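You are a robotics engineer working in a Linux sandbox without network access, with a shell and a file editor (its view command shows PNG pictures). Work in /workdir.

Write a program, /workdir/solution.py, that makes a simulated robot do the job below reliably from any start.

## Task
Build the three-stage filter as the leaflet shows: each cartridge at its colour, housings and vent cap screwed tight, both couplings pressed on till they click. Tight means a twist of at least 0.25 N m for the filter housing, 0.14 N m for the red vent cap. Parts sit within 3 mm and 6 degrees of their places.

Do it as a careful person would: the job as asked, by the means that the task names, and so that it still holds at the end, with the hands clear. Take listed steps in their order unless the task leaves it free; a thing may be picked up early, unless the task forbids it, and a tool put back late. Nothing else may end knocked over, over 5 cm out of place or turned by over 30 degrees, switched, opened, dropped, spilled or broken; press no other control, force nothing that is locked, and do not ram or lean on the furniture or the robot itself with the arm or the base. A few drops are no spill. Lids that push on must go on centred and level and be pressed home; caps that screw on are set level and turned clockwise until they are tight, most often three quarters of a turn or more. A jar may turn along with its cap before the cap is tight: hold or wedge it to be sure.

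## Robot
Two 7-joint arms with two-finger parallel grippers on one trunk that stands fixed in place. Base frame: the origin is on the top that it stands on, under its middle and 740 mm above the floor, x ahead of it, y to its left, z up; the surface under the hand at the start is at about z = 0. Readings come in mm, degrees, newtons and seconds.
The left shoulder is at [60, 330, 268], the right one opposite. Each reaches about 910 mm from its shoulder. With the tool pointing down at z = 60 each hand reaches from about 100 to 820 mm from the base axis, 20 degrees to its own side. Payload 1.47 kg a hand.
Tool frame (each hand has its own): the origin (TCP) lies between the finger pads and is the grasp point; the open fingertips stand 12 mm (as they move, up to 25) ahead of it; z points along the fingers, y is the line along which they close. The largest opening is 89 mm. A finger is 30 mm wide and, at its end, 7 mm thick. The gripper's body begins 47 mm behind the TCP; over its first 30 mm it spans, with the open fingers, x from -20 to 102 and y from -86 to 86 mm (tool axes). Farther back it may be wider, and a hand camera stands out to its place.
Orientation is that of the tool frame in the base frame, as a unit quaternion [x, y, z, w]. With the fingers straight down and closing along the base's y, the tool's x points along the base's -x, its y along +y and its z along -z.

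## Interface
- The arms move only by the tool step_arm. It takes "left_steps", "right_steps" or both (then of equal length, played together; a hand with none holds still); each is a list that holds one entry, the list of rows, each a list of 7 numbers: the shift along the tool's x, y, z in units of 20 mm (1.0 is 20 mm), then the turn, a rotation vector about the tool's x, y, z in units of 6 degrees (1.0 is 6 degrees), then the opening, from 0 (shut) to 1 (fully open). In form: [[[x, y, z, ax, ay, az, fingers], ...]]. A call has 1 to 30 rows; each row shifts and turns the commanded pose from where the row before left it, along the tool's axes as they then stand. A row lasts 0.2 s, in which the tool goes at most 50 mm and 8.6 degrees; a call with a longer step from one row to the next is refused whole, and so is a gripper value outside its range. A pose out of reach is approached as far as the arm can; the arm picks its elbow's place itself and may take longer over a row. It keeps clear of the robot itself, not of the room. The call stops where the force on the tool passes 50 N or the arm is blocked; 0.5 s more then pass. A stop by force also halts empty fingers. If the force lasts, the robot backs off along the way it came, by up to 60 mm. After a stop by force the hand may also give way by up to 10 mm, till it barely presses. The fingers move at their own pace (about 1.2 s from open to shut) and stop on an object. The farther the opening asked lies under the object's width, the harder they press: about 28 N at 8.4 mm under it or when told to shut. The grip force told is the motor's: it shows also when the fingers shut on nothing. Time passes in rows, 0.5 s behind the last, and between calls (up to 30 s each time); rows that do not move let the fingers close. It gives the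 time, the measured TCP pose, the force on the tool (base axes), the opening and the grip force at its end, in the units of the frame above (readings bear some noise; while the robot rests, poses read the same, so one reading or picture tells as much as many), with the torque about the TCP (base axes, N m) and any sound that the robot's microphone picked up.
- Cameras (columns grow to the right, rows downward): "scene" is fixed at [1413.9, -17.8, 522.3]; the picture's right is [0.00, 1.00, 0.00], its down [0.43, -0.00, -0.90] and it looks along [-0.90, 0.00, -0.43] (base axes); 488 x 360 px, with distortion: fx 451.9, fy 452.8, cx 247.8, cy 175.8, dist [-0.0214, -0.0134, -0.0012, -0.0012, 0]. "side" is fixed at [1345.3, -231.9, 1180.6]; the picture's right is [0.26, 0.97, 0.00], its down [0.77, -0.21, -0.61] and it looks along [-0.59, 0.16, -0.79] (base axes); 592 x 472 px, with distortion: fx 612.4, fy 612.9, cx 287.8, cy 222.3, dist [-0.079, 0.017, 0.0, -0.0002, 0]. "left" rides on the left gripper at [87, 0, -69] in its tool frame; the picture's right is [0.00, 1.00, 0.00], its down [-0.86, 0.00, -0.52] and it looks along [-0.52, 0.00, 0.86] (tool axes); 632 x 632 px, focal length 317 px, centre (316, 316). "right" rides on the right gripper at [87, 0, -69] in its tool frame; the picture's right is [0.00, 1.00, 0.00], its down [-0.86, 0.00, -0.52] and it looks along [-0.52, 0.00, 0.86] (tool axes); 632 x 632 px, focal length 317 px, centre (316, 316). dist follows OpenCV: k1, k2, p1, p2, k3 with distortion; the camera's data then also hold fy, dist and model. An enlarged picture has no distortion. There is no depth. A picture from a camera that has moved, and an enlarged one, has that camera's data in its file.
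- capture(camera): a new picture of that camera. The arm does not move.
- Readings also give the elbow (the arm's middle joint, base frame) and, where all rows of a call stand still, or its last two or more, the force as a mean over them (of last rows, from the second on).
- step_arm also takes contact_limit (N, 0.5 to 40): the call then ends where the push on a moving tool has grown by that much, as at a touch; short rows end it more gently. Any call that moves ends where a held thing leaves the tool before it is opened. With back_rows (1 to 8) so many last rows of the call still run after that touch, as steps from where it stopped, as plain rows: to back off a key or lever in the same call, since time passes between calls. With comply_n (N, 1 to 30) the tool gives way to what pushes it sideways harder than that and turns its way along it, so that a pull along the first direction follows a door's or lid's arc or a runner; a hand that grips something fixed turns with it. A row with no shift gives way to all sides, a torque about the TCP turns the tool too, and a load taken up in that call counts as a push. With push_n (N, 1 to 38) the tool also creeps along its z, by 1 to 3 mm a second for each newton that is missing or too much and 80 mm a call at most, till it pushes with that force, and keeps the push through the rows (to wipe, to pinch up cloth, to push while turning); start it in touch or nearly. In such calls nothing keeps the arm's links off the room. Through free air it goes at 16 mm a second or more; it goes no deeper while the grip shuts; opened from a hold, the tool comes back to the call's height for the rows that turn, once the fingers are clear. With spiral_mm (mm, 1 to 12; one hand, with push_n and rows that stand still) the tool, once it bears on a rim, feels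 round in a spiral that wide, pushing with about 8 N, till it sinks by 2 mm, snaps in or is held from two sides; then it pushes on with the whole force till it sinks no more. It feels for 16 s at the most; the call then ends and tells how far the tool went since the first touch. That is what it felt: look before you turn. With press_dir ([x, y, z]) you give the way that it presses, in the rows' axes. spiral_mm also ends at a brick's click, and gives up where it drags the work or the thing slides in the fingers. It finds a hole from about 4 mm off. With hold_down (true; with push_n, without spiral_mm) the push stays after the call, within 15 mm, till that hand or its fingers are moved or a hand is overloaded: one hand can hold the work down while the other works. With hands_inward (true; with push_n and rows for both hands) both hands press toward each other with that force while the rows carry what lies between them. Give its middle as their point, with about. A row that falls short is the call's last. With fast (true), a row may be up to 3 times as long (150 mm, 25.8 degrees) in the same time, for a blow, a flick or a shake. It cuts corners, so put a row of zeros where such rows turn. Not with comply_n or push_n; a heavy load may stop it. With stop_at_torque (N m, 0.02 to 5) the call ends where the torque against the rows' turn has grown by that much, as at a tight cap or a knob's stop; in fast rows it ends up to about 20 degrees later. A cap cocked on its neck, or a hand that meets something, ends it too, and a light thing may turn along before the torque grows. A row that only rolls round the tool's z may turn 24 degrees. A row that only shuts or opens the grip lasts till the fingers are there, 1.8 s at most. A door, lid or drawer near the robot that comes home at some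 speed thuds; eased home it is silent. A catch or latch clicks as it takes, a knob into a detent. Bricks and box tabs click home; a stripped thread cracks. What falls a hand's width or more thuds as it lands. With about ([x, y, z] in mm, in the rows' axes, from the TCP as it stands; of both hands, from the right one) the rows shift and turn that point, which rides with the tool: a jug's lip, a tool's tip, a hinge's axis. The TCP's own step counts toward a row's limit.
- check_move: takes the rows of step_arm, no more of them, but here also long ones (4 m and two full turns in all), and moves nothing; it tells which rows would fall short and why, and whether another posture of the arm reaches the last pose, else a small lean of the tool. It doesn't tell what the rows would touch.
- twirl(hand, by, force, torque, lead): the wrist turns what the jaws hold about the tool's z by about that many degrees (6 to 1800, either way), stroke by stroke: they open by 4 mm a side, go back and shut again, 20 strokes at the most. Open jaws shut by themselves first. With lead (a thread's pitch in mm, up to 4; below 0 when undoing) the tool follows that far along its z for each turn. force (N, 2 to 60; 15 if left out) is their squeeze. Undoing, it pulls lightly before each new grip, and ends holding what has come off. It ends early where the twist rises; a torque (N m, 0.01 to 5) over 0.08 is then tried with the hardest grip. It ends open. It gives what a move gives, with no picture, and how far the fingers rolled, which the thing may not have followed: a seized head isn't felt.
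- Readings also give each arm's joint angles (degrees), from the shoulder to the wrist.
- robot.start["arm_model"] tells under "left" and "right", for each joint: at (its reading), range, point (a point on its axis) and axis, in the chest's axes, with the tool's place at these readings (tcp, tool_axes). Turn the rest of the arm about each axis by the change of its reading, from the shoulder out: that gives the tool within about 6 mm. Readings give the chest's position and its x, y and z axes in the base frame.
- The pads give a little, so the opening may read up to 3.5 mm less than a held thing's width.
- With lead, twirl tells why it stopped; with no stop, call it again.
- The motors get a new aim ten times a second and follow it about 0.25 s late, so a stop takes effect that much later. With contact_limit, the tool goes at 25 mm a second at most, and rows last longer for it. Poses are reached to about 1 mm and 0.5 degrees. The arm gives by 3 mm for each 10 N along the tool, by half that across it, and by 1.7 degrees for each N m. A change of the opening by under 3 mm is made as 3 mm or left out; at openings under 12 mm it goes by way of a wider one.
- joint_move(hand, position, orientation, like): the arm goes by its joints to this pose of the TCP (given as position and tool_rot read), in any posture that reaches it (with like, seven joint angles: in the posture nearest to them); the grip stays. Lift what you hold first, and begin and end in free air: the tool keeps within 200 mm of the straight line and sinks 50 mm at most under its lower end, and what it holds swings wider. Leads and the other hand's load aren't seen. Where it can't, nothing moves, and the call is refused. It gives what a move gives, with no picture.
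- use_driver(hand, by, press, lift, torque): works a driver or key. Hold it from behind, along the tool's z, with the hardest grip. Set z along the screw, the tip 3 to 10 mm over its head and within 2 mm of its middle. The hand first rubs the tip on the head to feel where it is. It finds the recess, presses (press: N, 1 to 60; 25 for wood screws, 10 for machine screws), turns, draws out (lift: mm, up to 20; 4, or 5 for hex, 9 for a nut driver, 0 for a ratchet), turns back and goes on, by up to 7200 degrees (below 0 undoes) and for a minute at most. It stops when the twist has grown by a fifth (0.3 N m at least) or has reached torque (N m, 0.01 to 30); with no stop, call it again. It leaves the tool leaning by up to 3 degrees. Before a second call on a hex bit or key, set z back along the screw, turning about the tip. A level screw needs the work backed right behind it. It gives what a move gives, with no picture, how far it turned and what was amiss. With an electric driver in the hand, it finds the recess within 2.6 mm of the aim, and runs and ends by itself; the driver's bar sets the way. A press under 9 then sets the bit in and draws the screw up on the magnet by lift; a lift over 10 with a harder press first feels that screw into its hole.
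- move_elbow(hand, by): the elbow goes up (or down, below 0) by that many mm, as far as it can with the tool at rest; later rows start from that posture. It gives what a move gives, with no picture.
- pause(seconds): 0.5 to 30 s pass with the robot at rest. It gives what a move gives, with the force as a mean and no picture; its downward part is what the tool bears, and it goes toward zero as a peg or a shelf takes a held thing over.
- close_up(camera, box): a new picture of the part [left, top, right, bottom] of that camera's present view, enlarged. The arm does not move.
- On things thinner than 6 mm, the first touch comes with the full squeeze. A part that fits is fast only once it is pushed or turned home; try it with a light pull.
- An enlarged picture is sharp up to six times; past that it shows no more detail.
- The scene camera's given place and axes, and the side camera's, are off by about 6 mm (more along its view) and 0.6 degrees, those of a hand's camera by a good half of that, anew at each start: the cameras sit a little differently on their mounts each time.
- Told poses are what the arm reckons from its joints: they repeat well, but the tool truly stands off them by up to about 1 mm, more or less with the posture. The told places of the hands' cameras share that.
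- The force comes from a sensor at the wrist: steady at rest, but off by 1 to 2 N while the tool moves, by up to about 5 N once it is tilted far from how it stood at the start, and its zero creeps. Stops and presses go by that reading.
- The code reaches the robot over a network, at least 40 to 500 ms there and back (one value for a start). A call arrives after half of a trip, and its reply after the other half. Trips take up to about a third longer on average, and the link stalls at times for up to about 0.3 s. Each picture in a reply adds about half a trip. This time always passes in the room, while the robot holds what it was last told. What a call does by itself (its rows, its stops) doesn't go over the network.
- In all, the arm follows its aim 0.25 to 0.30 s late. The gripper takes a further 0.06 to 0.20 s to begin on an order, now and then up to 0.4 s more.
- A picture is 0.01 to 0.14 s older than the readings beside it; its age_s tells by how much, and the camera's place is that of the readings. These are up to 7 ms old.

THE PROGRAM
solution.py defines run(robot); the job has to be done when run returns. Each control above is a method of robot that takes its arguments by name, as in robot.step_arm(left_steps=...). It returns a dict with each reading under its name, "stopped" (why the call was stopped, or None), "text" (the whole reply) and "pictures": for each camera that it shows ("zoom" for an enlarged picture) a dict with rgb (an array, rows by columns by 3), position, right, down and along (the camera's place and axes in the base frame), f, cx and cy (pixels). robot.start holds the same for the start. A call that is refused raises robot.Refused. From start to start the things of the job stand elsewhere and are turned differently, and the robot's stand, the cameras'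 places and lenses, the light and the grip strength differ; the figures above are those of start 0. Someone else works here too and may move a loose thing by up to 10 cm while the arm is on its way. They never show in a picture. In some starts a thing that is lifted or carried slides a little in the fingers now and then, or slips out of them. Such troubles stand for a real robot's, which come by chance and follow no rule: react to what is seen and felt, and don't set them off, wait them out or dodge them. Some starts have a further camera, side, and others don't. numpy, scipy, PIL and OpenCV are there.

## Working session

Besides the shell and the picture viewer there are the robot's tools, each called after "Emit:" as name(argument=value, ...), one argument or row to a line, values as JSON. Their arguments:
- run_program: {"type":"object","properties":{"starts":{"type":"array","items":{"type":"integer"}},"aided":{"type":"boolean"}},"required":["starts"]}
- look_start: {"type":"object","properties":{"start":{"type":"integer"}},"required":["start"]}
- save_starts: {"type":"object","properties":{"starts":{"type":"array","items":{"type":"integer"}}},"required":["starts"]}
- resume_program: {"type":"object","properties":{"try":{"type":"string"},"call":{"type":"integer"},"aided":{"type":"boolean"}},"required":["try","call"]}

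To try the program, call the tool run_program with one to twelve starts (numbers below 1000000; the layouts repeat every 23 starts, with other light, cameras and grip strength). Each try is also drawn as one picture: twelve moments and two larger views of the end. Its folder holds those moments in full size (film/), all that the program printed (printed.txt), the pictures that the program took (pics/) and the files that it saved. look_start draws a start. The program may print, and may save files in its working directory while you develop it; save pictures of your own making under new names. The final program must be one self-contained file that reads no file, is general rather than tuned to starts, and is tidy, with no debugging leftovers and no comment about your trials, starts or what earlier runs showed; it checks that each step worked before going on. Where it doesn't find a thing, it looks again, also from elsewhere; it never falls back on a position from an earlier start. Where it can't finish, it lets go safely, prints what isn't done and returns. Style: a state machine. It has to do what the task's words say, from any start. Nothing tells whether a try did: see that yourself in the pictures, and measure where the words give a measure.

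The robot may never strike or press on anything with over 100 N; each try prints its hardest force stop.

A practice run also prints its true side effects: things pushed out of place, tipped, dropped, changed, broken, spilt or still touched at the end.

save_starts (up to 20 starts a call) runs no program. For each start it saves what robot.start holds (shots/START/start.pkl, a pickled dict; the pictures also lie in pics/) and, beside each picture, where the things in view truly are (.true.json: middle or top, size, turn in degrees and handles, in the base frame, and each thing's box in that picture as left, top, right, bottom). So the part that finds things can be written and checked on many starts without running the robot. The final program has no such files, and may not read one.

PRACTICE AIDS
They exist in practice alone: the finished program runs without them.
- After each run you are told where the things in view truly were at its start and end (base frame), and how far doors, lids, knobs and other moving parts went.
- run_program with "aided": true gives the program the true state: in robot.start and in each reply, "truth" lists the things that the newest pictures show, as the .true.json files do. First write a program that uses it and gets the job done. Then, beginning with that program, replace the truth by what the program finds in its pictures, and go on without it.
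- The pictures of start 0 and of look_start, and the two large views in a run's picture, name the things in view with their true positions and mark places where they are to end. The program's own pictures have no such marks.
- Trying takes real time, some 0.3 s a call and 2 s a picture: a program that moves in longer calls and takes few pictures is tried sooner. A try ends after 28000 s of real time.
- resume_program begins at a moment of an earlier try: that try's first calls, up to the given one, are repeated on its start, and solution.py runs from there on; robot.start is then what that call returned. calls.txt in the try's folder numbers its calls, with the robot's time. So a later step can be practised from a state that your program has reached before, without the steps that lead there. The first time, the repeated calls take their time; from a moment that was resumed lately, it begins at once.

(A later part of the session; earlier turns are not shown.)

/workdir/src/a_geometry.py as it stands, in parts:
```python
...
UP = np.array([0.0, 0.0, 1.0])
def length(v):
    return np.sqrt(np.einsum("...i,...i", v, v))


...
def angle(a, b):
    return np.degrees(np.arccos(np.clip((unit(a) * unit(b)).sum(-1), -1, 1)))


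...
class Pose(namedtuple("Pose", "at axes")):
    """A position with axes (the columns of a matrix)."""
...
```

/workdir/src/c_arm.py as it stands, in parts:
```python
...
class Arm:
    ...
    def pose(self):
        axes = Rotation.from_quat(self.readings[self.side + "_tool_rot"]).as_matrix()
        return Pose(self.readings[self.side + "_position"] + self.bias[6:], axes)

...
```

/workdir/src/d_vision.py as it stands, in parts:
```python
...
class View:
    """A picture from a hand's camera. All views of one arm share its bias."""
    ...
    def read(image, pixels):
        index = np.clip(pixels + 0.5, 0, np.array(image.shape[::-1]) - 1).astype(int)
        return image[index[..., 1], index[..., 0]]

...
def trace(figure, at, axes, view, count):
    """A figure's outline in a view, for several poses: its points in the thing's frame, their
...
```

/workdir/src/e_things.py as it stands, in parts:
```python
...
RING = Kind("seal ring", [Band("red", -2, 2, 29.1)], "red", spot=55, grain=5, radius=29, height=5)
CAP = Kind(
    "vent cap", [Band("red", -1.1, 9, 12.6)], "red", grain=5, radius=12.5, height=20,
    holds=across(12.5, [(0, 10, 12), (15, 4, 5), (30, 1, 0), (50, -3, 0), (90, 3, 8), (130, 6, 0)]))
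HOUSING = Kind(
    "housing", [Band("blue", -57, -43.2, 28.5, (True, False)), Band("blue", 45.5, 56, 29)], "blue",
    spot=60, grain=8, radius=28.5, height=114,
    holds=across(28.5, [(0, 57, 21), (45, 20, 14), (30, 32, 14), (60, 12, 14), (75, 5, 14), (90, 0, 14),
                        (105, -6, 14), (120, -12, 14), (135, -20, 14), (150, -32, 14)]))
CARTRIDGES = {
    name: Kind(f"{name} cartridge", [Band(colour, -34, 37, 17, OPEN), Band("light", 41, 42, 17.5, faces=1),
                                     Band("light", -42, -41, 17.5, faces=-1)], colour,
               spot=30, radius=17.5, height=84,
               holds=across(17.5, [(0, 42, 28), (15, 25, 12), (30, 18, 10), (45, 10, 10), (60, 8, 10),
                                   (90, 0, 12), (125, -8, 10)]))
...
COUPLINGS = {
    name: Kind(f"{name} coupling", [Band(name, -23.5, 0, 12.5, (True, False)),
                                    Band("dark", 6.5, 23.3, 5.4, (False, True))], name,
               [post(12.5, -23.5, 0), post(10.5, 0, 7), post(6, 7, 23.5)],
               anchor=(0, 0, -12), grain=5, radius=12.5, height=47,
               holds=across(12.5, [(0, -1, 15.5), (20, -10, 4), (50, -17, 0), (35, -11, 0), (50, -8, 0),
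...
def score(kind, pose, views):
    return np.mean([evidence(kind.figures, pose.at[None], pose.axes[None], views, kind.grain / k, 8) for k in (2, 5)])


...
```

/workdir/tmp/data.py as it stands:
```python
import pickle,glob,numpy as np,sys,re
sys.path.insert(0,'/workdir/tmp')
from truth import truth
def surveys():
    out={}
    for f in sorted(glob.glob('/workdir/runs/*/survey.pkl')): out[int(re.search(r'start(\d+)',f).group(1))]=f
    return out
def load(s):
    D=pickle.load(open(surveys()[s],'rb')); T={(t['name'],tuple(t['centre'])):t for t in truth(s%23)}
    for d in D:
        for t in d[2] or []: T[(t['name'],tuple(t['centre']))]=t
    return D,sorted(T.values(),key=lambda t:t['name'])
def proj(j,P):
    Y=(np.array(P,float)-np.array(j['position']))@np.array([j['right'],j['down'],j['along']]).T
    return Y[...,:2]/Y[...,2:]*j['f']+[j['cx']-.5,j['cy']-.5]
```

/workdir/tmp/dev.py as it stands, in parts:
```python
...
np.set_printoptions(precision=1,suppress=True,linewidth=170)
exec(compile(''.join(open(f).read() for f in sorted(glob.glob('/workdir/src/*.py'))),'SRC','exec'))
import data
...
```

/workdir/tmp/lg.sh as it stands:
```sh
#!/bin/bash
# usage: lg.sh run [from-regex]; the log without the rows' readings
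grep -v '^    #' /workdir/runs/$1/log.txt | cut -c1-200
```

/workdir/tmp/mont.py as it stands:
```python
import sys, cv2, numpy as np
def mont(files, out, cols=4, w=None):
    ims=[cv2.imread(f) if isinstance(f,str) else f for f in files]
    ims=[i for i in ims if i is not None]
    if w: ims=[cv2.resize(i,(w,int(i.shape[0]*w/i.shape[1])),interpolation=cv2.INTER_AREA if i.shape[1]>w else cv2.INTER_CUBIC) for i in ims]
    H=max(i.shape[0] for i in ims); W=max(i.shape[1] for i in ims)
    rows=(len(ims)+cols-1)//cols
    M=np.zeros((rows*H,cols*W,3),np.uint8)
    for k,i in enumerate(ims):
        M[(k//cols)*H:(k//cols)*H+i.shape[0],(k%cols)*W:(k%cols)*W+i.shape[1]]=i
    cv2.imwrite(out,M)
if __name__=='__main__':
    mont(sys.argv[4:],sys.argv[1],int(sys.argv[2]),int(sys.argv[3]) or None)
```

```bash
cd /workdir && tmp/lg.sh 039_start24 | cut -c1-150 | sed -n '/^inspect/,$p' | grep -v '^choose' | tail -75; python3 tmp/mont.py tmp/m.png 4 400 runs/039_start23/d_02[3-9]*.jpg runs/039_start23/d_03[01]*.jpg
```

```text
set_on_seat call 388 t=761 cpu=45 wall=657 housing
  037_set_on_seat housing ok=True sc=0.58 at [361.5  40.5 232.2] tilt 1.7 moved [2.  0.2 0.3] 1.6 err [ 1.5  0.5 -0.8] ttilt 2
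screw_tight call 400 t=795 cpu=45 wall=687 housing
check call 415 t=920 cpu=46 wall=782 housing
  038_check housing ok=True sc=0.53 at [358.8  38.4  94.2] tilt 0.4 moved [-1.2 -1.2 -1.8] 0.4 err [-1.2 -1.6 -1.8] ttilt 0
  plan housing right slant 75 stop None 1s
fetch call 419 t=925 cpu=47 wall=787 housing
  039_fetch housing ok=True sc=0.62 at [ 755.8 -207.8   28.5] tilt 90.0 moved [-0.8  0.3  0. ] 0.5 err [-0.2  0.2 -0.5] ttilt 90
set_on_seat call 429 t=946 cpu=48 wall=801 housing
  040_set_on_seat housing ok=True sc=0.55 at [449.3  41.4 232.1] tilt 0.5 moved [-0.4  1.   0.3] 0.3 err [-0.7  1.4 -0.9] ttilt 179
SETBACK the housing doesn't go onto its seat
recover call 488 t=1019 cpu=48 wall=878 housing
put_back call 489 t=1020 cpu=48 wall=879 housing
set_aside call 489 t=1020 cpu=49 wall=880 housing
  041_set_aside housing ok=True sc=0.58 at [ 279.4 -241.4  123.8] tilt 89.5 moved [-1.1 -1.7  0.7] 0.6 err [-1.6 -0.4 -0.2] ttilt 90
inspect call 498 t=1040 cpu=49 wall=900 housing
  042_inspect housing ok=True sc=0.64 at [ 282.1 -241.8   28.5] tilt 90.0 moved [ 0.  -0.2  0. ] 0.2 err [ 0.1 -0.8 -0.5] ttilt 90
  plan housing right slant 45 stop None 0s
fetch call 507 t=1051 cpu=50 wall=909 housing
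  043_fetch housing ok=True sc=0.58 at [ 280.4 -241.4   28.5] tilt 90.0 moved [-1.7  0.4  0. ] 0.7 err [-1.6 -0.4 -0.5] ttilt 90
set_on_seat call 517 t=1072 cpu=51 wall=924 housing
  044_set_on_seat housing ok=True sc=0.71 at [450.1  40.  233. ] tilt 0.1 moved [-0.2 -0.7  1.2] 0.1 err [ 0.1 -0.   0. ] ttilt 180
SETBACK the housing doesn't go onto its seat
recover call 570 t=1140 cpu=51 wall=1000 housing
put_back call 571 t=1141 cpu=51 wall=1002 housing
set_aside call 571 t=1141 cpu=51 wall=1002 housing
  045_set_aside housing ok=True sc=0.66 at [ 278.6 -240.1  123.2] tilt 89.6 moved [-2.1 -1.1 -0.3] 0.5 err [-2.4 -0.1  0.2] ttilt 90
inspect call 579 t=1160 cpu=52 wall=1023 housing
  046_inspect housing ok=True sc=0.64 at [ 283.  -243.3   28.5] tilt 90.0 moved [ 0.1 -0.3  0. ] 0.1 err [-0.  -0.3 -0.5] ttilt 90
  plan housing right slant 45 stop None 0s
fetch call 588 t=1172 cpu=53 wall=1032 housing
  047_fetch housing ok=True sc=0.57 at [ 281.7 -243.3   28.5] tilt 90.0 moved [-1.2 -0.   0. ] 0.1 err [-1.3 -0.3 -0.5] ttilt 90
set_on_seat call 598 t=1192 cpu=53 wall=1048 housing
  048_set_on_seat housing ok=True sc=0.81 at [449.1  40.4 232.8] tilt 0.8 moved [-0.6 -0.4  0.6] 0.8 err [-0.9  0.4 -0.2] ttilt 180
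SETBACK the housing doesn't go onto its seat
recover call 652 t=1260 cpu=54 wall=1122 housing
put_back call 653 t=1262 cpu=54 wall=1124 housing
set_aside call 653 t=1262 cpu=54 wall=1124 housing
  049_set_aside housing ok=True sc=0.69 at [ 278.  -241.   121.1] tilt 92.3 moved [-1.3 -1.9 -2.1] 2.4 err [-2.  -0.   2.1] ttilt 90
inspect call 661 t=1278 cpu=54 wall=1141 housing
  050_inspect housing ok=True sc=0.63 at [ 282.3 -240.8   28.5] tilt 90.0 moved [-0.1  0.1  0. ] 0.2 err [ 0.3 -0.8 -0.5] ttilt 90
  plan housing right slant 45 stop None 0s
fetch call 670 t=1289 cpu=55 wall=1152 housing
  051_fetch housing ok=True sc=0.56 at [ 280.8 -240.7   28.5] tilt 90.0 moved [-1.5  0.1  0. ] 0.8 err [-1.2 -0.7 -0.5] ttilt 90
set_on_seat call 680 t=1310 cpu=55 wall=1169 housing
  052_set_on_seat housing ok=True sc=0.81 at [449.5  40.  232.7] tilt 0.5 moved [-0.3 -0.4  0.8] 0.4 err [ 0.5  0.  -0.3] ttilt 179
SETBACK the housing doesn't go onto its seat
recover call 732 t=1378 cpu=56 wall=1257 housing
put_back call 733 t=1379 cpu=56 wall=1259 housing
set_aside call 733 t=1379 cpu=56 wall=1259 housing
  053_set_aside housing ok=True sc=0.65 at [ 278.3 -240.3  122.5] tilt 89.1 moved [-1.8 -1.7 -0.8] 0.9 err [-1.7 -0.3 -0.5] ttilt 90
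inspect call 741 t=1398 cpu=57 wall=1280 housing
  054_inspect housing ok=True sc=0.63 at [ 282.2 -238.8   28.5] tilt 90.0 moved [ 0.  -0.1  0. ] 0.1 err [0.2 0.2 0.5] ttilt 90
  plan housing left slant 45 stop None 1s
fetch call 750 t=1410 cpu=58 wall=1292 housing
  055_fetch housing ok=True sc=0.59 at [ 282.7 -238.3   28.5] tilt 90.0 moved [0.5 0.5 0. ] 0.1 err [0.7 0.7 0.5] ttilt 90
set_on_seat call 764 t=1438 cpu=59 wall=1312 housing
  056_set_on_seat housing ok=True sc=0.78 at [448.9  39.1 231.7] tilt 0.2 moved [-0.3  0.1 -0.2] 0.3 err [-0.1  0.1 -0.3] ttilt 0
screw_tight call 777 t=1471 cpu=60 wall=1342 housing
check call 789 t=1577 cpu=60 wall=1425 housing
  057_check housing ok=True sc=0.52 at [448.6  38.7  93.9] tilt 0.5 moved [-1.3 -1.1 -2.1] 0.5 err [-1.4 -1.3 -2.1] ttilt 0
screw_tight call 793 t=1582 cpu=61 wall=1429 housing
check call 803 t=1611 cpu=61 wall=1453 housing
  058_check housing ok=True sc=0.53 at [448.7  38.5  93.8] tilt 0.4 moved [-1.2 -1.2 -2.2] 0.4 err [-1.3 -1.5 -2.2] ttilt 0
screw_tight call 808 t=1618 cpu=62 wall=1457 housing
check call 818 t=1646 cpu=62 wall=1481 housing
  059_check housing ok=True sc=0.53 at [448.6  38.5  93.3] tilt 0.2 moved [-1.4 -1.3 -2.7] 0.2 err [-1.4 -1.5 -2.7] ttilt 0
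screw_tight call 823 t=1653 cpu=63 wall=1486 housing
check call 832 t=1682 cpu=63 wall=1508 housing
  060_check housing ok=True sc=0.53 at [448.5  38.5  93.6] tilt 0.3 moved [-1.5 -1.2 -2.4] 0.3 err [-1.5 -1.5 -2.4] ttilt 0
screw_tight call 837 t=1688 cpu=64 wall=1512 housing
check call 846 t=1716 cpu=64 wall=1535 housing
  061_check housing ok=True sc=0.52 at [448.4  38.4  93.3] tilt 0.2 moved [-1.6 -1.3 -2.7] 0.2 err [-1.6 -1.6 -2.7] ttilt 0
finish call 851 t=1723 cpu=65 wall=1540 housing
END 851
```

View /workdir/tmp/m.png

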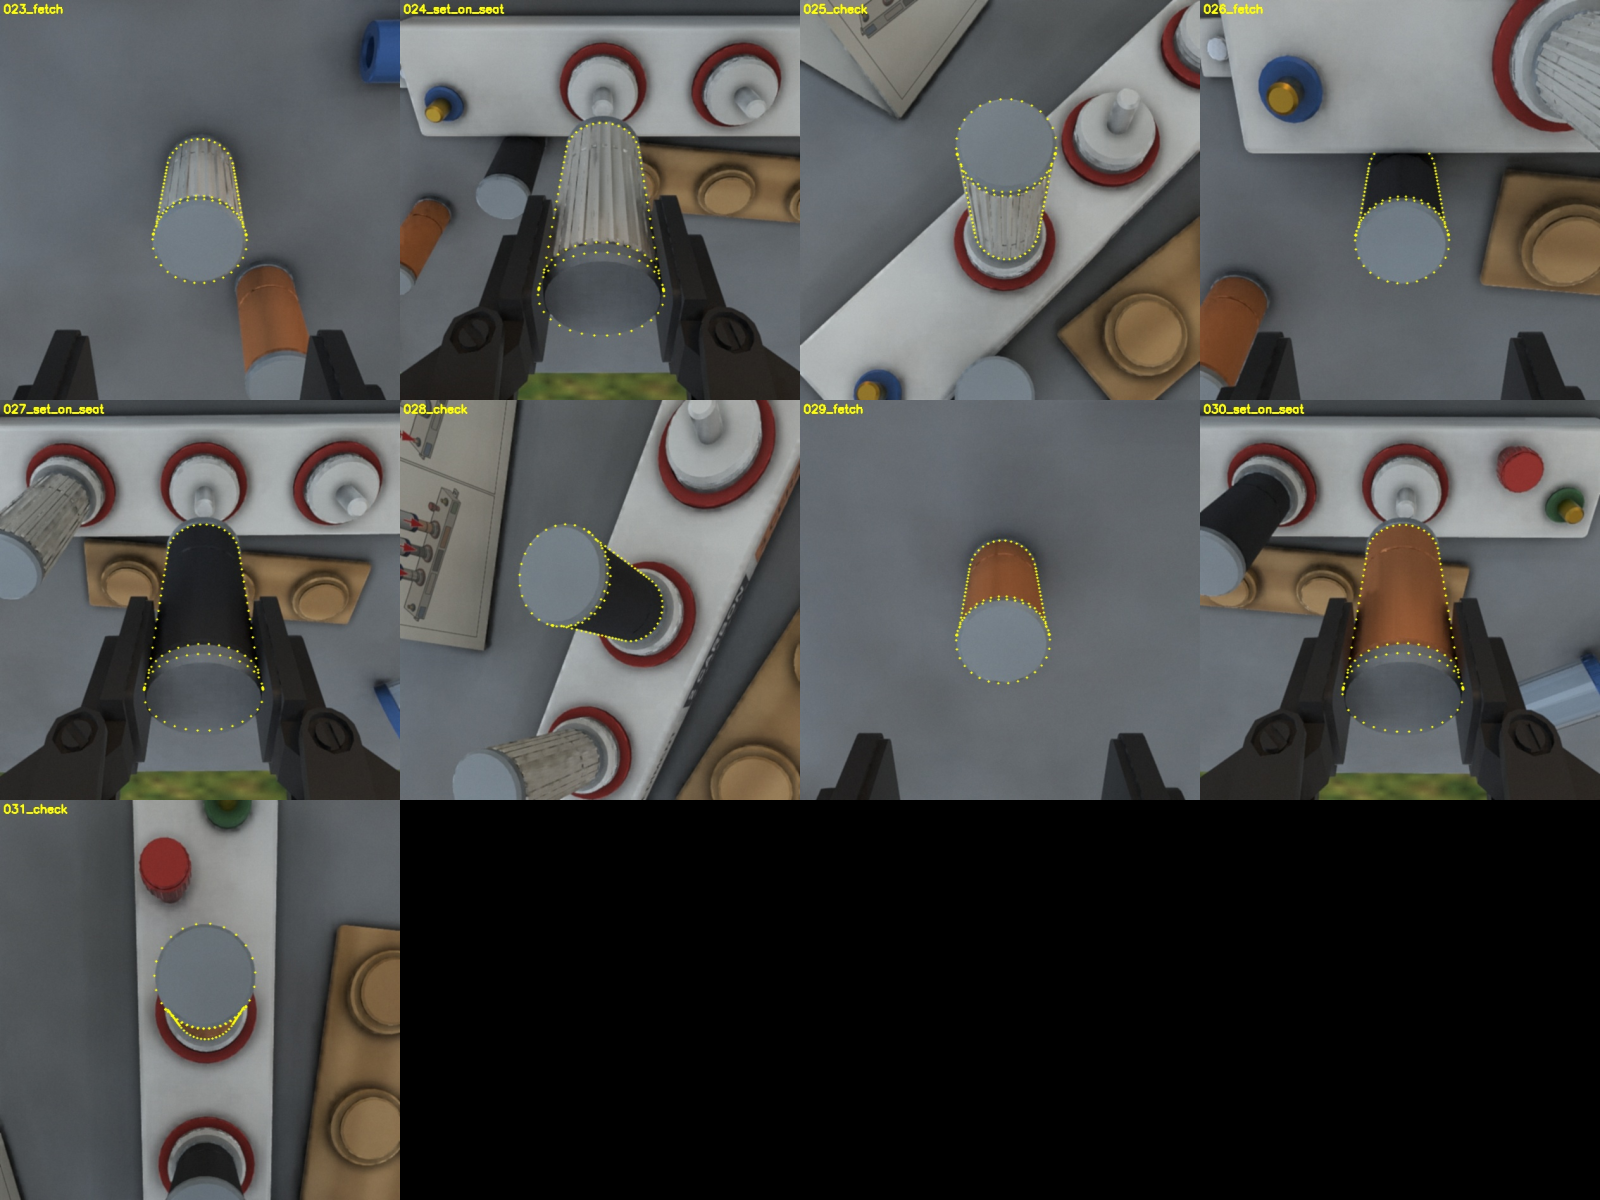

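```bash
cd /workdir && python3 tmp/mont.py tmp/m.png 4 400 runs/039_start24/d_03[3-9]*.jpg runs/039_start24/d_04[0234]*.jpg runs/039_start24/d_05[67]*.jpg; ls runs/039_start24/d_03*
```

```text
runs/039_start24/d_030_set_on_seat.jpg
runs/039_start24/d_031_check.jpg
runs/039_start24/d_032_check.jpg
runs/039_start24/d_033_inspect.jpg
runs/039_start24/d_034_inspect.jpg
runs/039_start24/d_035_inspect.jpg
runs/039_start24/d_036_fetch.jpg
runs/039_start24/d_037_set_on_seat.jpg
runs/039_start24/d_038_check.jpg
runs/039_start24/d_039_fetch.jpg
```

View /workdir/tmp/m.png

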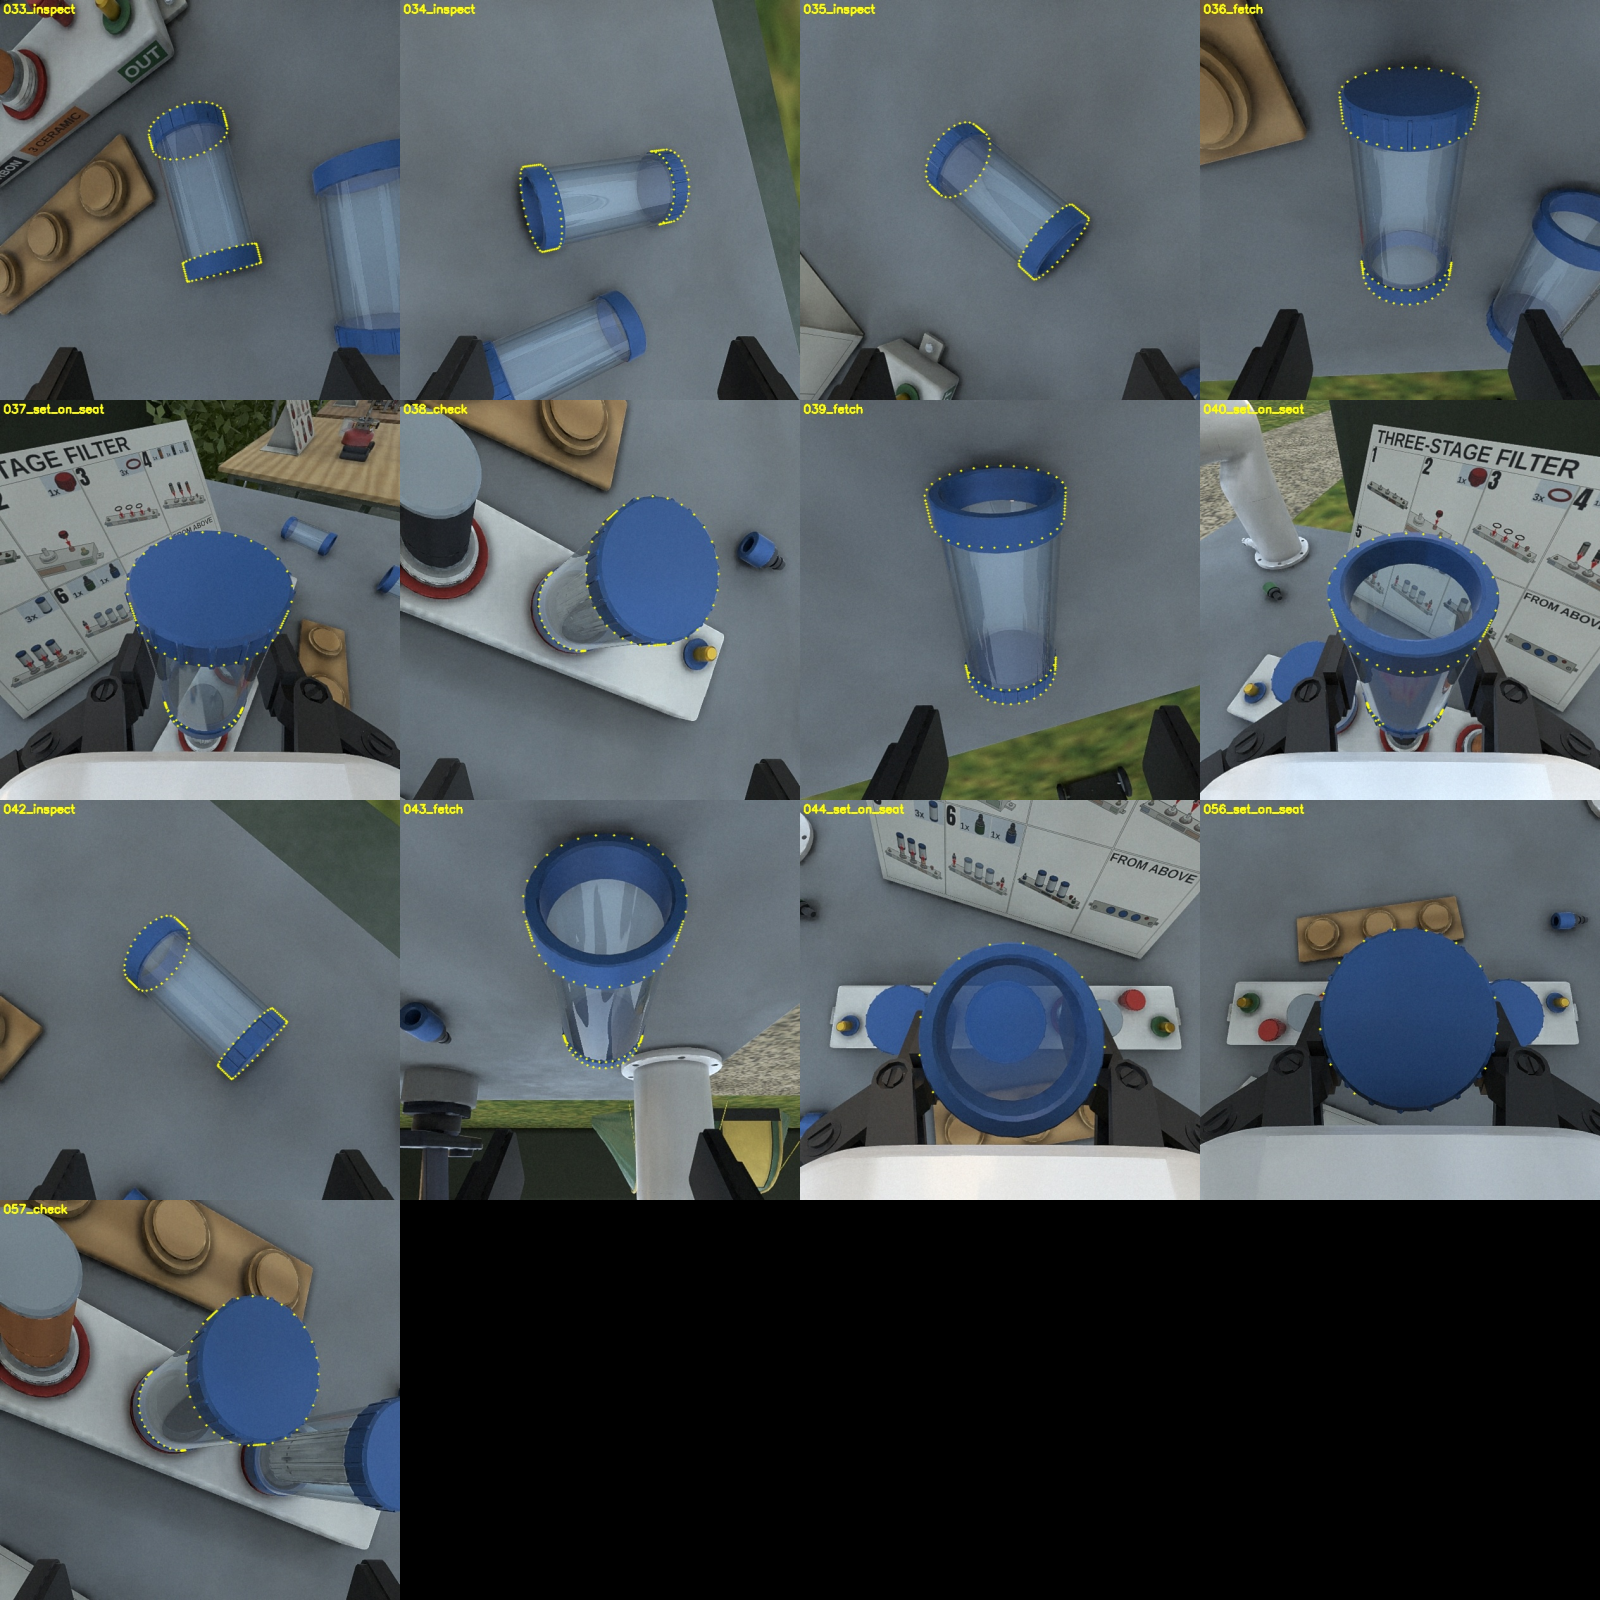

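```bash
cd /workdir && cat tmp/dev.py; cat > tmp/ev.py <<'EOF'
import os; os.environ['OMP_NUM_THREADS']='1'
import glob,pickle,sys,re
src=''.join(open(f).read() for f in sorted(glob.glob('/workdir/src/*.py')))
exec(compile(src,'sol','exec'))
np.set_printoptions(precision=1,suppress=True,linewidth=200)
def kinds(): return {k.name:k for k in [RING,CAP,HOUSING,*CARTRIDGES.values(),*COUPLINGS.values()]}
def load(f):
    name,p0,p,vs,errors=pickle.load(open(f,'rb'))
    views=[]
    for pic,b,depths,truth in vs:
        v=View(pic,b,[]); v.depths=depths; v.rgb=pic['rgb']; views.append(v)
    T=[x for x in truth or [] if all(w in x['name'] for w in name.split())]
    p=Pose(*p)
    x=min(T,key=lambda x:length(p.at-x['centre'])) if T else None
    return name,Pose(*p0),p,views,errors,x
def draw(v,figs,pose,name=''):
    im=np.ascontiguousarray(v.rgb[...,::-1])
    for f in figs:
        _,px,n,sc,ex,seen=trace(f,pose.at[None],pose.axes[None],v,16)
        for p in px[0][seen[0]]: cv2.circle(im,tuple((p*16).astype(int)),20,(0,255,255),-1,cv2.LINE_AA,4)
    cv2.putText(im,name,(5,20),0,.6,(0,255,255),2); return im
EOF
cat > tmp/u1.py <<'EOF'
exec(open('/workdir/tmp/ev.py').read())
for f in sorted(glob.glob('/workdir/runs/039_*/m_*.pkl')):
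    name,p0,p,views,errors,x=load(f)
    if x is None or 'cartridge' not in name and 'cap' not in name: continue
    if 'set_on' in f or 'fetch' in f or 'check' in f:
        k=kinds()[name]
        print(f[14:-4].ljust(36),name[:6].ljust(7),'prior',p0.at-x['centre'],round(angle(p0.axes[:,2],UP),1),f'{score(k,p0,views):.2f}','fit',p.at-x['centre'],round(angle(p.axes[:,2],UP),1),f'{score(k,p,views):.2f}',x['tilt'])
EOF
python3 tmp/u1.py
```

```text
import sys,glob; sys.path.insert(0,'/workdir/tmp')
import numpy as np,time
np.set_printoptions(precision=1,suppress=True,linewidth=170)
exec(compile(''.join(open(f).read() for f in sorted(glob.glob('/workdir/src/*.py'))),'SRC','exec'))
import data
from mont import mont
def tool_of(p):
    A=np.array([p['right'],p['down'],p['along']]).T; C=np.array([[0,1,0],[-.8555,0,-.5177],[-.5177,0,.8555]]).T; R=A@C.T
    return Pose(np.array(p['position'])-R@LENS,R)
def views_of(D):
    M={'left':np.zeros(9),'right':np.zeros(9)}; V=[]
    for d in D:
        v=View(d[1],M[d[0]],hand_solids(tool_of(d[1]),89)+MAST); v.rgb=d[1]['rgb']; V.append(v)
    return V,M
def overlay(v,items,k=1,im=None):
    im=cv2.resize(np.ascontiguousarray(v.rgb[...,::-1]),None,fx=k,fy=k,interpolation=cv2.INTER_CUBIC) if im is None else im
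    for figs,pose in items:
        for f in figs:
            _,px,n,sc,ex,seen=trace(f,pose.at[None],pose.axes[None],v,16)
            for p in px[0][seen[0]]: cv2.circle(im,tuple((((p+.5)*k-.5)*16).astype(int)),16,(0,255,255),-1,cv2.LINE_AA,4)
    return im
039_start23/m_002_fetch              vent c  prior [-1.4  0.4  0. ] 0.0 0.82 fit [-1.3  0.6  0. ] 0.0 0.82 0
039_start23/m_003_set_on_seat        vent c  prior [-0.4 -0.1  0. ] 0.2 0.58 fit [-1.5 -0.1 -1.1] 1.6 0.60 0
039_start23/m_004_check              vent c  prior [-0.7 -0.2 -0. ] 0.0 0.77 fit [-0.7 -0.1 -1.3] 1.8 0.76 0
039_start23/m_023_fetch              white   prior [-0.3  0.   0. ] 0.0 0.46 fit [-0.4 -0.   0. ] 0.0 0.46 0
039_start23/m_024_set_on_seat        white   prior [-0.6 -0.3 -0.4] 0.3 0.22 fit [-0.6 -0.3 -0.4] 0.3 0.22 0
039_start23/m_025_check              white   prior [-0.7  0.  -0. ] 0.0 0.37 fit [ 0.  -0.4 -1.8] 0.7 0.39 0
039_start23/m_026_fetch              black   prior [-0.5  0.8  0. ] 0.0 0.66 fit [-0.4  0.6  0. ] 0.0 0.66 0
039_start23/m_027_set_on_seat        black   prior [-0.6 -0.1  0.5] 0.0 0.46 fit [-0.4 -3.1 -3.1] 1.5 0.46 0
039_start23/m_028_check              black   prior [-0.7 -0.1 -0. ] 0.0 0.70 fit [-0.5  0.4 -1.4] 0.7 0.72 0
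039_start23/m_029_fetch              orange  prior [-1.   0.6  0. ] 0.0 0.60 fit [-1.   0.3  0. ] 0.0 0.60 0
039_start23/m_030_set_on_seat        orange  prior [-1.  -0.1  0. ] 0.3 0.39 fit [-1.  -2.3 -3.2] 1.2 0.39 1
039_start23/m_031_check              orange  prior [-0.7 -0.1 -0. ] 0.0 0.13 fit [-0.7 -0.1 -0. ] 0.0 0.13 0
039_start24/m_002_fetch              vent c  prior [ 0.3 -0.6  0. ] 0.0 0.81 fit [ 0.4 -0.4  0. ] 0.0 0.81 0
039_start24/m_003_set_on_seat        vent c  prior [-1.   0.5 -0.1] 0.2 0.68 fit [-0.7 -0.2 -0.7] 3.4 0.67 0
039_start24/m_004_check              vent c  prior [-0.1 -0.2 -0. ] 0.0 0.77 fit [-0.  -0.1 -0.7] 0.7 0.76 0
039_start24/m_023_fetch              white   prior [-0.4 -0.2  0. ] 0.0 0.43 fit [-0.4  0.3  0. ] 0.0 0.45 0
039_start24/m_024_set_on_seat        white   prior [-0.9 -0.1  0.4] 0.3 0.35 fit [-0.4  2.3  3.8] 0.7 0.36 0
039_start24/m_025_check              white   prior [-1.1 -0.3 -0. ] 0.0 0.31 fit [-0.6 -0.1 -0.5] 1.1 0.35 0
039_start24/m_026_fetch              black   prior [0.2 0.3 0. ] 0.0 0.66 fit [0.1 0.6 0. ] 0.0 0.68 0
039_start24/m_027_set_on_seat        black   prior [ 0.2 -0.1  6.9] 0.0 0.33 fit [ 0.1 -1.3 -2.3] 1.6 0.55 1
039_start24/m_028_check              black   prior [-0.1  0.7 -0. ] 0.0 0.67 fit [ 0.   0.6 -1. ] 0.7 0.69 0
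039_start24/m_029_fetch              orange  prior [-0.3 -0.2  0. ] 0.0 0.62 fit [-0.4  0.2  0. ] 0.0 0.63 0
039_start24/m_030_set_on_seat        orange  prior [0.  0.1 0.3] 0.1 0.40 fit [ 0.  -1.  -1.8] 0.5 0.39 0
039_start24/m_031_check              orange  prior [-0.1 -0.2 -0. ] 0.0 0.29 fit [-0.1  0.2 -3.3] 0.4 0.32 0
039_start24/m_032_check              orange  prior [-0.1 -0.2 -0. ] 0.0 0.69 fit [-0.1  0.1 -0.9] 0.0 0.69 0
039_start25/m_002_fetch              vent c  prior [0.1 1.5 0. ] 0.0 0.80 fit [0.6 0.9 0. ] 0.0 0.83 0
039_start25/m_003_set_on_seat        vent c  prior [-0.2  0.9  0.6] 0.2 0.69 fit [ 0.1 -0.5 -0.4] 5.6 0.71 0
039_start25/m_004_check              vent c  prior [ 0.1  0.6 -0. ] 0.0 0.78 fit [ 0.1  0.5 -0.6] 2.8 0.77 0
039_start27/m_002_fetch              vent c  prior [-0.   0.3  0. ] 0.0 0.82 fit [0.2 0.5 0. ] 0.0 0.81 0
039_start27/m_003_set_on_seat        vent c  prior [ 0.2 -1.  -0.1] 0.0 0.55 fit [-0.4  0.6 -1.2] 2.0 0.63 0
039_start27/m_004_check              vent c  prior [ 0.3  0.5 -0. ] 0.0 0.77 fit [ 0.3  0.4 -0.5] 2.6 0.78 0
```

```bash
cd /workdir && cat > tmp/u2.py <<'EOF'
exec(open('/workdir/tmp/ev.py').read())
ims=[]
for f in sorted(glob.glob('/workdir/runs/039_*/m_*.pkl')):
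    name,p0,p,views,errors,x=load(f)
    if 'white' not in name or 'inspect' in f: continue
    v=views[-1]; r,b,t=v.tones
    g=lambda m:cv2.cvtColor(np.uint8(np.clip(m,0,1)*255),cv2.COLOR_GRAY2BGR)
    ims.append(np.vstack([cv2.resize(i,(260,260),interpolation=cv2.INTER_AREA) for i in (draw(v,[],p0),g((r-b+.2)/.6),g((t+.6)/1.4))]))
cv2.imwrite('tmp/m.png',np.hstack(ims))
EOF
python3 tmp/u2.py
```

```text
(no output)
```

View /workdir/tmp/m.png

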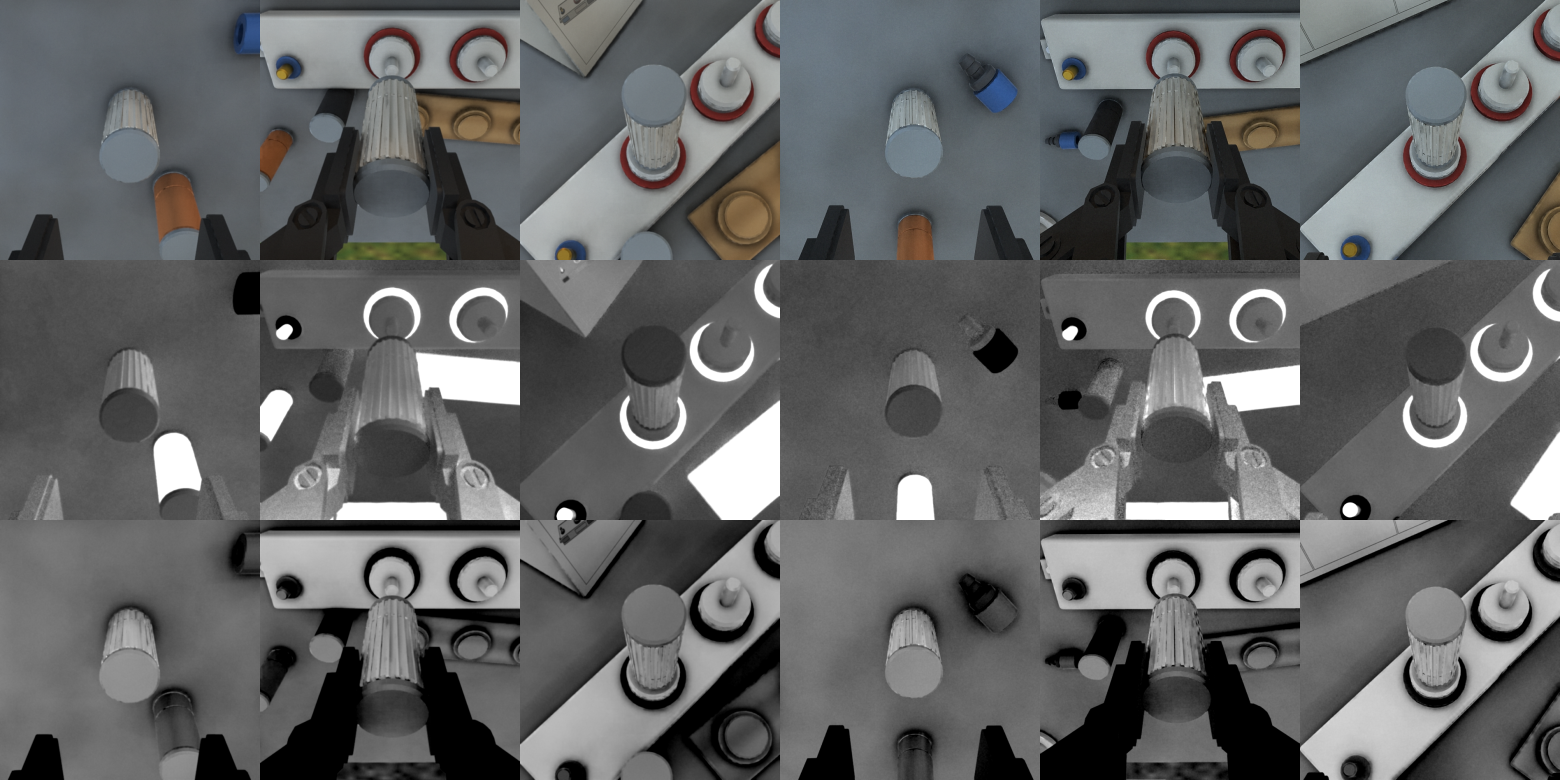

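```bash
cd /workdir && python3 - <<'EOF'
import json,glob,collections
C=collections.defaultdict(collections.Counter)
for s in range(23):
    seen={}
    for f in glob.glob(f'/workdir/shots/{s}/pics/*.true.json'):
        for t in json.load(open(f))['things']: seen[(t['name'],tuple(t['centre']))]=t
    for (n,c),t in seen.items(): C[n][(t['tilt'],c[2])]+=1
for n in C: print(n,dict(C[n]))
EOF
python3 tmp/mont.py tmp/m.png 4 330 runs/039_start23/d_00[234]*.jpg runs/039_start27/d_003*.jpg
```

```text
red seal ring {(0, 21.0): 69}
white sediment cartridge {(0, 42.0): 23}
black carbon cartridge {(0, 42.0): 23}
orange ceramic cartridge {(0, 42.0): 23}
filter housing {(90, 29.0): 67, (0, 57.0): 2}
blue hose coupling {(90, 13.0): 23}
green hose coupling {(90, 13.0): 15, (0, 24.0): 7}
red vent cap {(0, 10.0): 23}
filter leaflet {(0, 133.0): 23}
seal board {(0, 11.0): 21}
```

View /workdir/tmp/m.png

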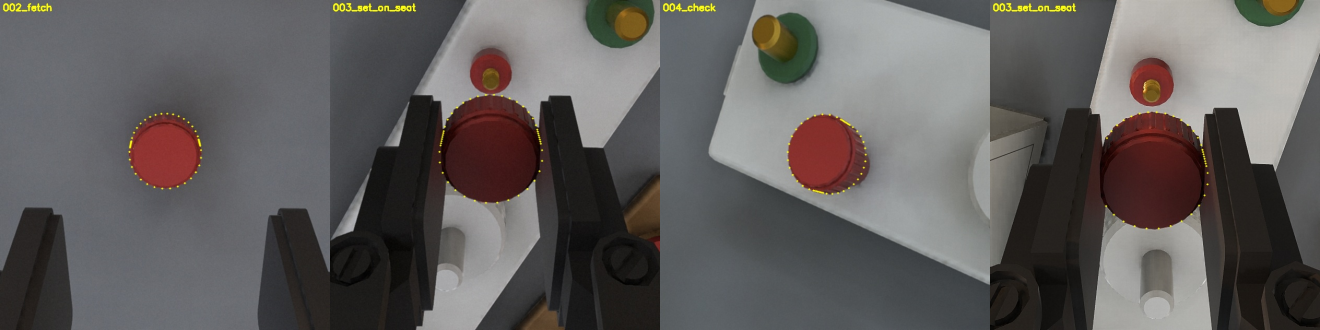

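```bash
cd /workdir && awk '/^screw_tight/{p=1} /^(check|choose|fasten|recover)/{p=0} p' runs/039_start24/log.txt | cut -c1-330 | head -34 | sed 's/the commanded pose.*//' ; awk '/^set_on_seat call 388/{p=1} /^(screw|check|choose|fasten|recover)/{p=0} p' runs/039_start24/log.txt | cut -c1-120
```

```text
screw_tight call 103 t=178 cpu=27 wall=166 vent cap
    #108 step_arm left [606.8  59.4 151.4] F [-0.1 -0.3  0.3] o 38.8  
    #109 step_arm left [606.9  60.9 151.5] F [-0.3 -0.1  0.3] o 38.8  
    #110 step_arm left [606.8  60.7  89. ] F [ 0.1 -0.1  0.3] o 38.8  
    #111 step_arm left [606.6  61.   81. ] F [ 0.2 -0.4  0.6] o 38.8  
    #112 twirl left [607.4  59.7  80.4] F [ 0.2 -0.2 -0.1] o 37.7  ['fingers rolled: 360.0', 'strokes: 3'] j7 -166.6 
    #113 twirl left [607.   60.1  79.2] F [ 0.  -0.3 -0.1] o 37.7  ['fingers rolled: 360.0', 'strokes: 3'] j7 -166.0 
    #114 twirl left [606.5  59.7  78.3] F [ 0.  -0.4  0.1] o 37.7 the twist at the wrist rose to the torque asked for ['fingers rolled: 308.0', 'strokes: 4'] j7 -104.8 
    #115 step_arm left [606.5  59.7  78.3] F [ 0.1 -0.4  0.1] o 37.7  
    #116 step_arm left [606.7  59.9 173.2] F [ 0.1 -0.3  0.2] o 37.7  
screw_tight call 400 t=795 cpu=45 wall=687 housing
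    #406 step_arm left [359.8  39.5 231.4] F [-0.1 -0.5 -0.1] o 70.7  
    #407 step_arm left [359.9  41.3 231.4] F [-0.2 -0.5 -0.2] o 70.7  
    #408 step_arm left [360.1  40.6 169.6] F [-0.2 -0.8  0. ] o 70.7  
    #409 step_arm left [359.7  40.7 162. ] F [ 0.3 -0.6  0.1] o 70.7  
    #410 twirl left [360.   39.9 159.6] F [-0.2 -0.6 -0.1] o 70.4  ['fingers rolled: 360.0', 'strokes: 4'] j7 -17.1 
    #411 twirl left [360.2  39.6 157.1] F [-0.3 -0.6  0.2] o 70.4  ['fingers rolled: 360.0', 'strokes: 4'] j7 -17.0 
    #412 twirl left [360.   40.  154.6] F [-0.2 -0.8  0. ] o 70.4  ['fingers rolled: 360.0', 'strokes: 4'] j7 -17.7 
    #413 twirl left [359.9  40.  154.7] F [-0.3 -0.6  0.4] o 70.4 the twist at the wrist rose to the torque asked for ['fingers rolled: 1.0', 'strokes: 2'] j7 -21.4 
    #414 step_arm left [359.9  40.  154.7] F [-0.2 -0.6  0.3] o 70.4  
    #415 step_arm left [360.7  39.1 248.9] F [-0.1 -0.8  0.4] o 70.4  
screw_tight call 777 t=1471 cpu=60 wall=1342 housing
    #780 step_arm left [450.   39.2 231.1] F [-0.2 -0.6  0.3] o 71.1  
    #781 step_arm left [449.9  40.7 231.1] F [-0.2 -0.9  0.5] o 71.1  
    #782 step_arm left [450.4  40.3 168.8] F [ 0.  -0.5  0.3] o 71.1  
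    #783 step_arm left [450.   40.9 160.9] F [-0.1 -0.6  0.5] o 71.1  
    #784 twirl left [450.1  40.3 158.2] F [-0.1 -0.7  0.5] o 69.7  ['fingers rolled: 360.0', 'strokes: 3'] j7 -124.7 
    #785 twirl left [449.9  40.  155.8] F [-0.2 -0.4  0.4] o 69.7  ['fingers rolled: 360.0', 'strokes: 3'] j7 -124.9 
    #786 twirl left [449.9  40.1 153.2] F [-0.2 -0.7  0.4] o 70.0  ['fingers rolled: 360.0', 'strokes: 3'] j7 -124.8 
    #787 twirl left [450.1  40.1 152.8] F [ 0.  -0.3  0.2] o 69.7 the twist at the wrist rose to the torque asked for ['fingers rolled: 1.0', 'strokes: 2'] j7 -126.6 
    #788 step_arm left [450.1  40.1 152.7] F [ 0.  -0.3  0.2] o 69.7  
    #789 step_arm left [449.4  40.4 247.6] F [-0.1 -0.7  0.2] o 69.7  
screw_tight call 793 t=1582 cpu=61 wall=1429 housing
    #796 step_arm left [449.9  39.6 231.1] F [-0.2 -0.7  0.5] o 70.7  
set_on_seat call 388 t=761 cpu=45 wall=657 housing
  037_set_on_seat housing ok=True sc=0.58 at [361.5  40.5 232.2] tilt 1.7 moved [2.  0.2 0.3] 1.6 err [ 1.5  0.5 -0.8] t
    #394 step_arm right [351.7  34.7 228.7] F [ 0.   0.4 -1. ] o 54.7  
    #395 step_arm right [351.9  34.7 202.4] F [ 0.   0.5 -1. ] o 54.7  
    #396 step_arm right [352.6  34.8 165.7] F [-0.1  0.2 -1.1] o 54.7  
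    #397 step_arm right [352.9  35.9 128.9] F [ 0.   0.3 -1. ] o 54.7  
    #398 step_arm right [353.4  36.3 110.8] F [-0.8 -0.1 -0.4] o 54.7 stopped in row 16 (right hand): the force on the t
    #399 step_arm right [352.6  35.4 110.8] F [ 0.2  0.  -0.2] o 64.9  
    #400 step_arm right [352.1  34.7 237.9] F [ 0.1  0.3 -0.1] o 64.9  
```

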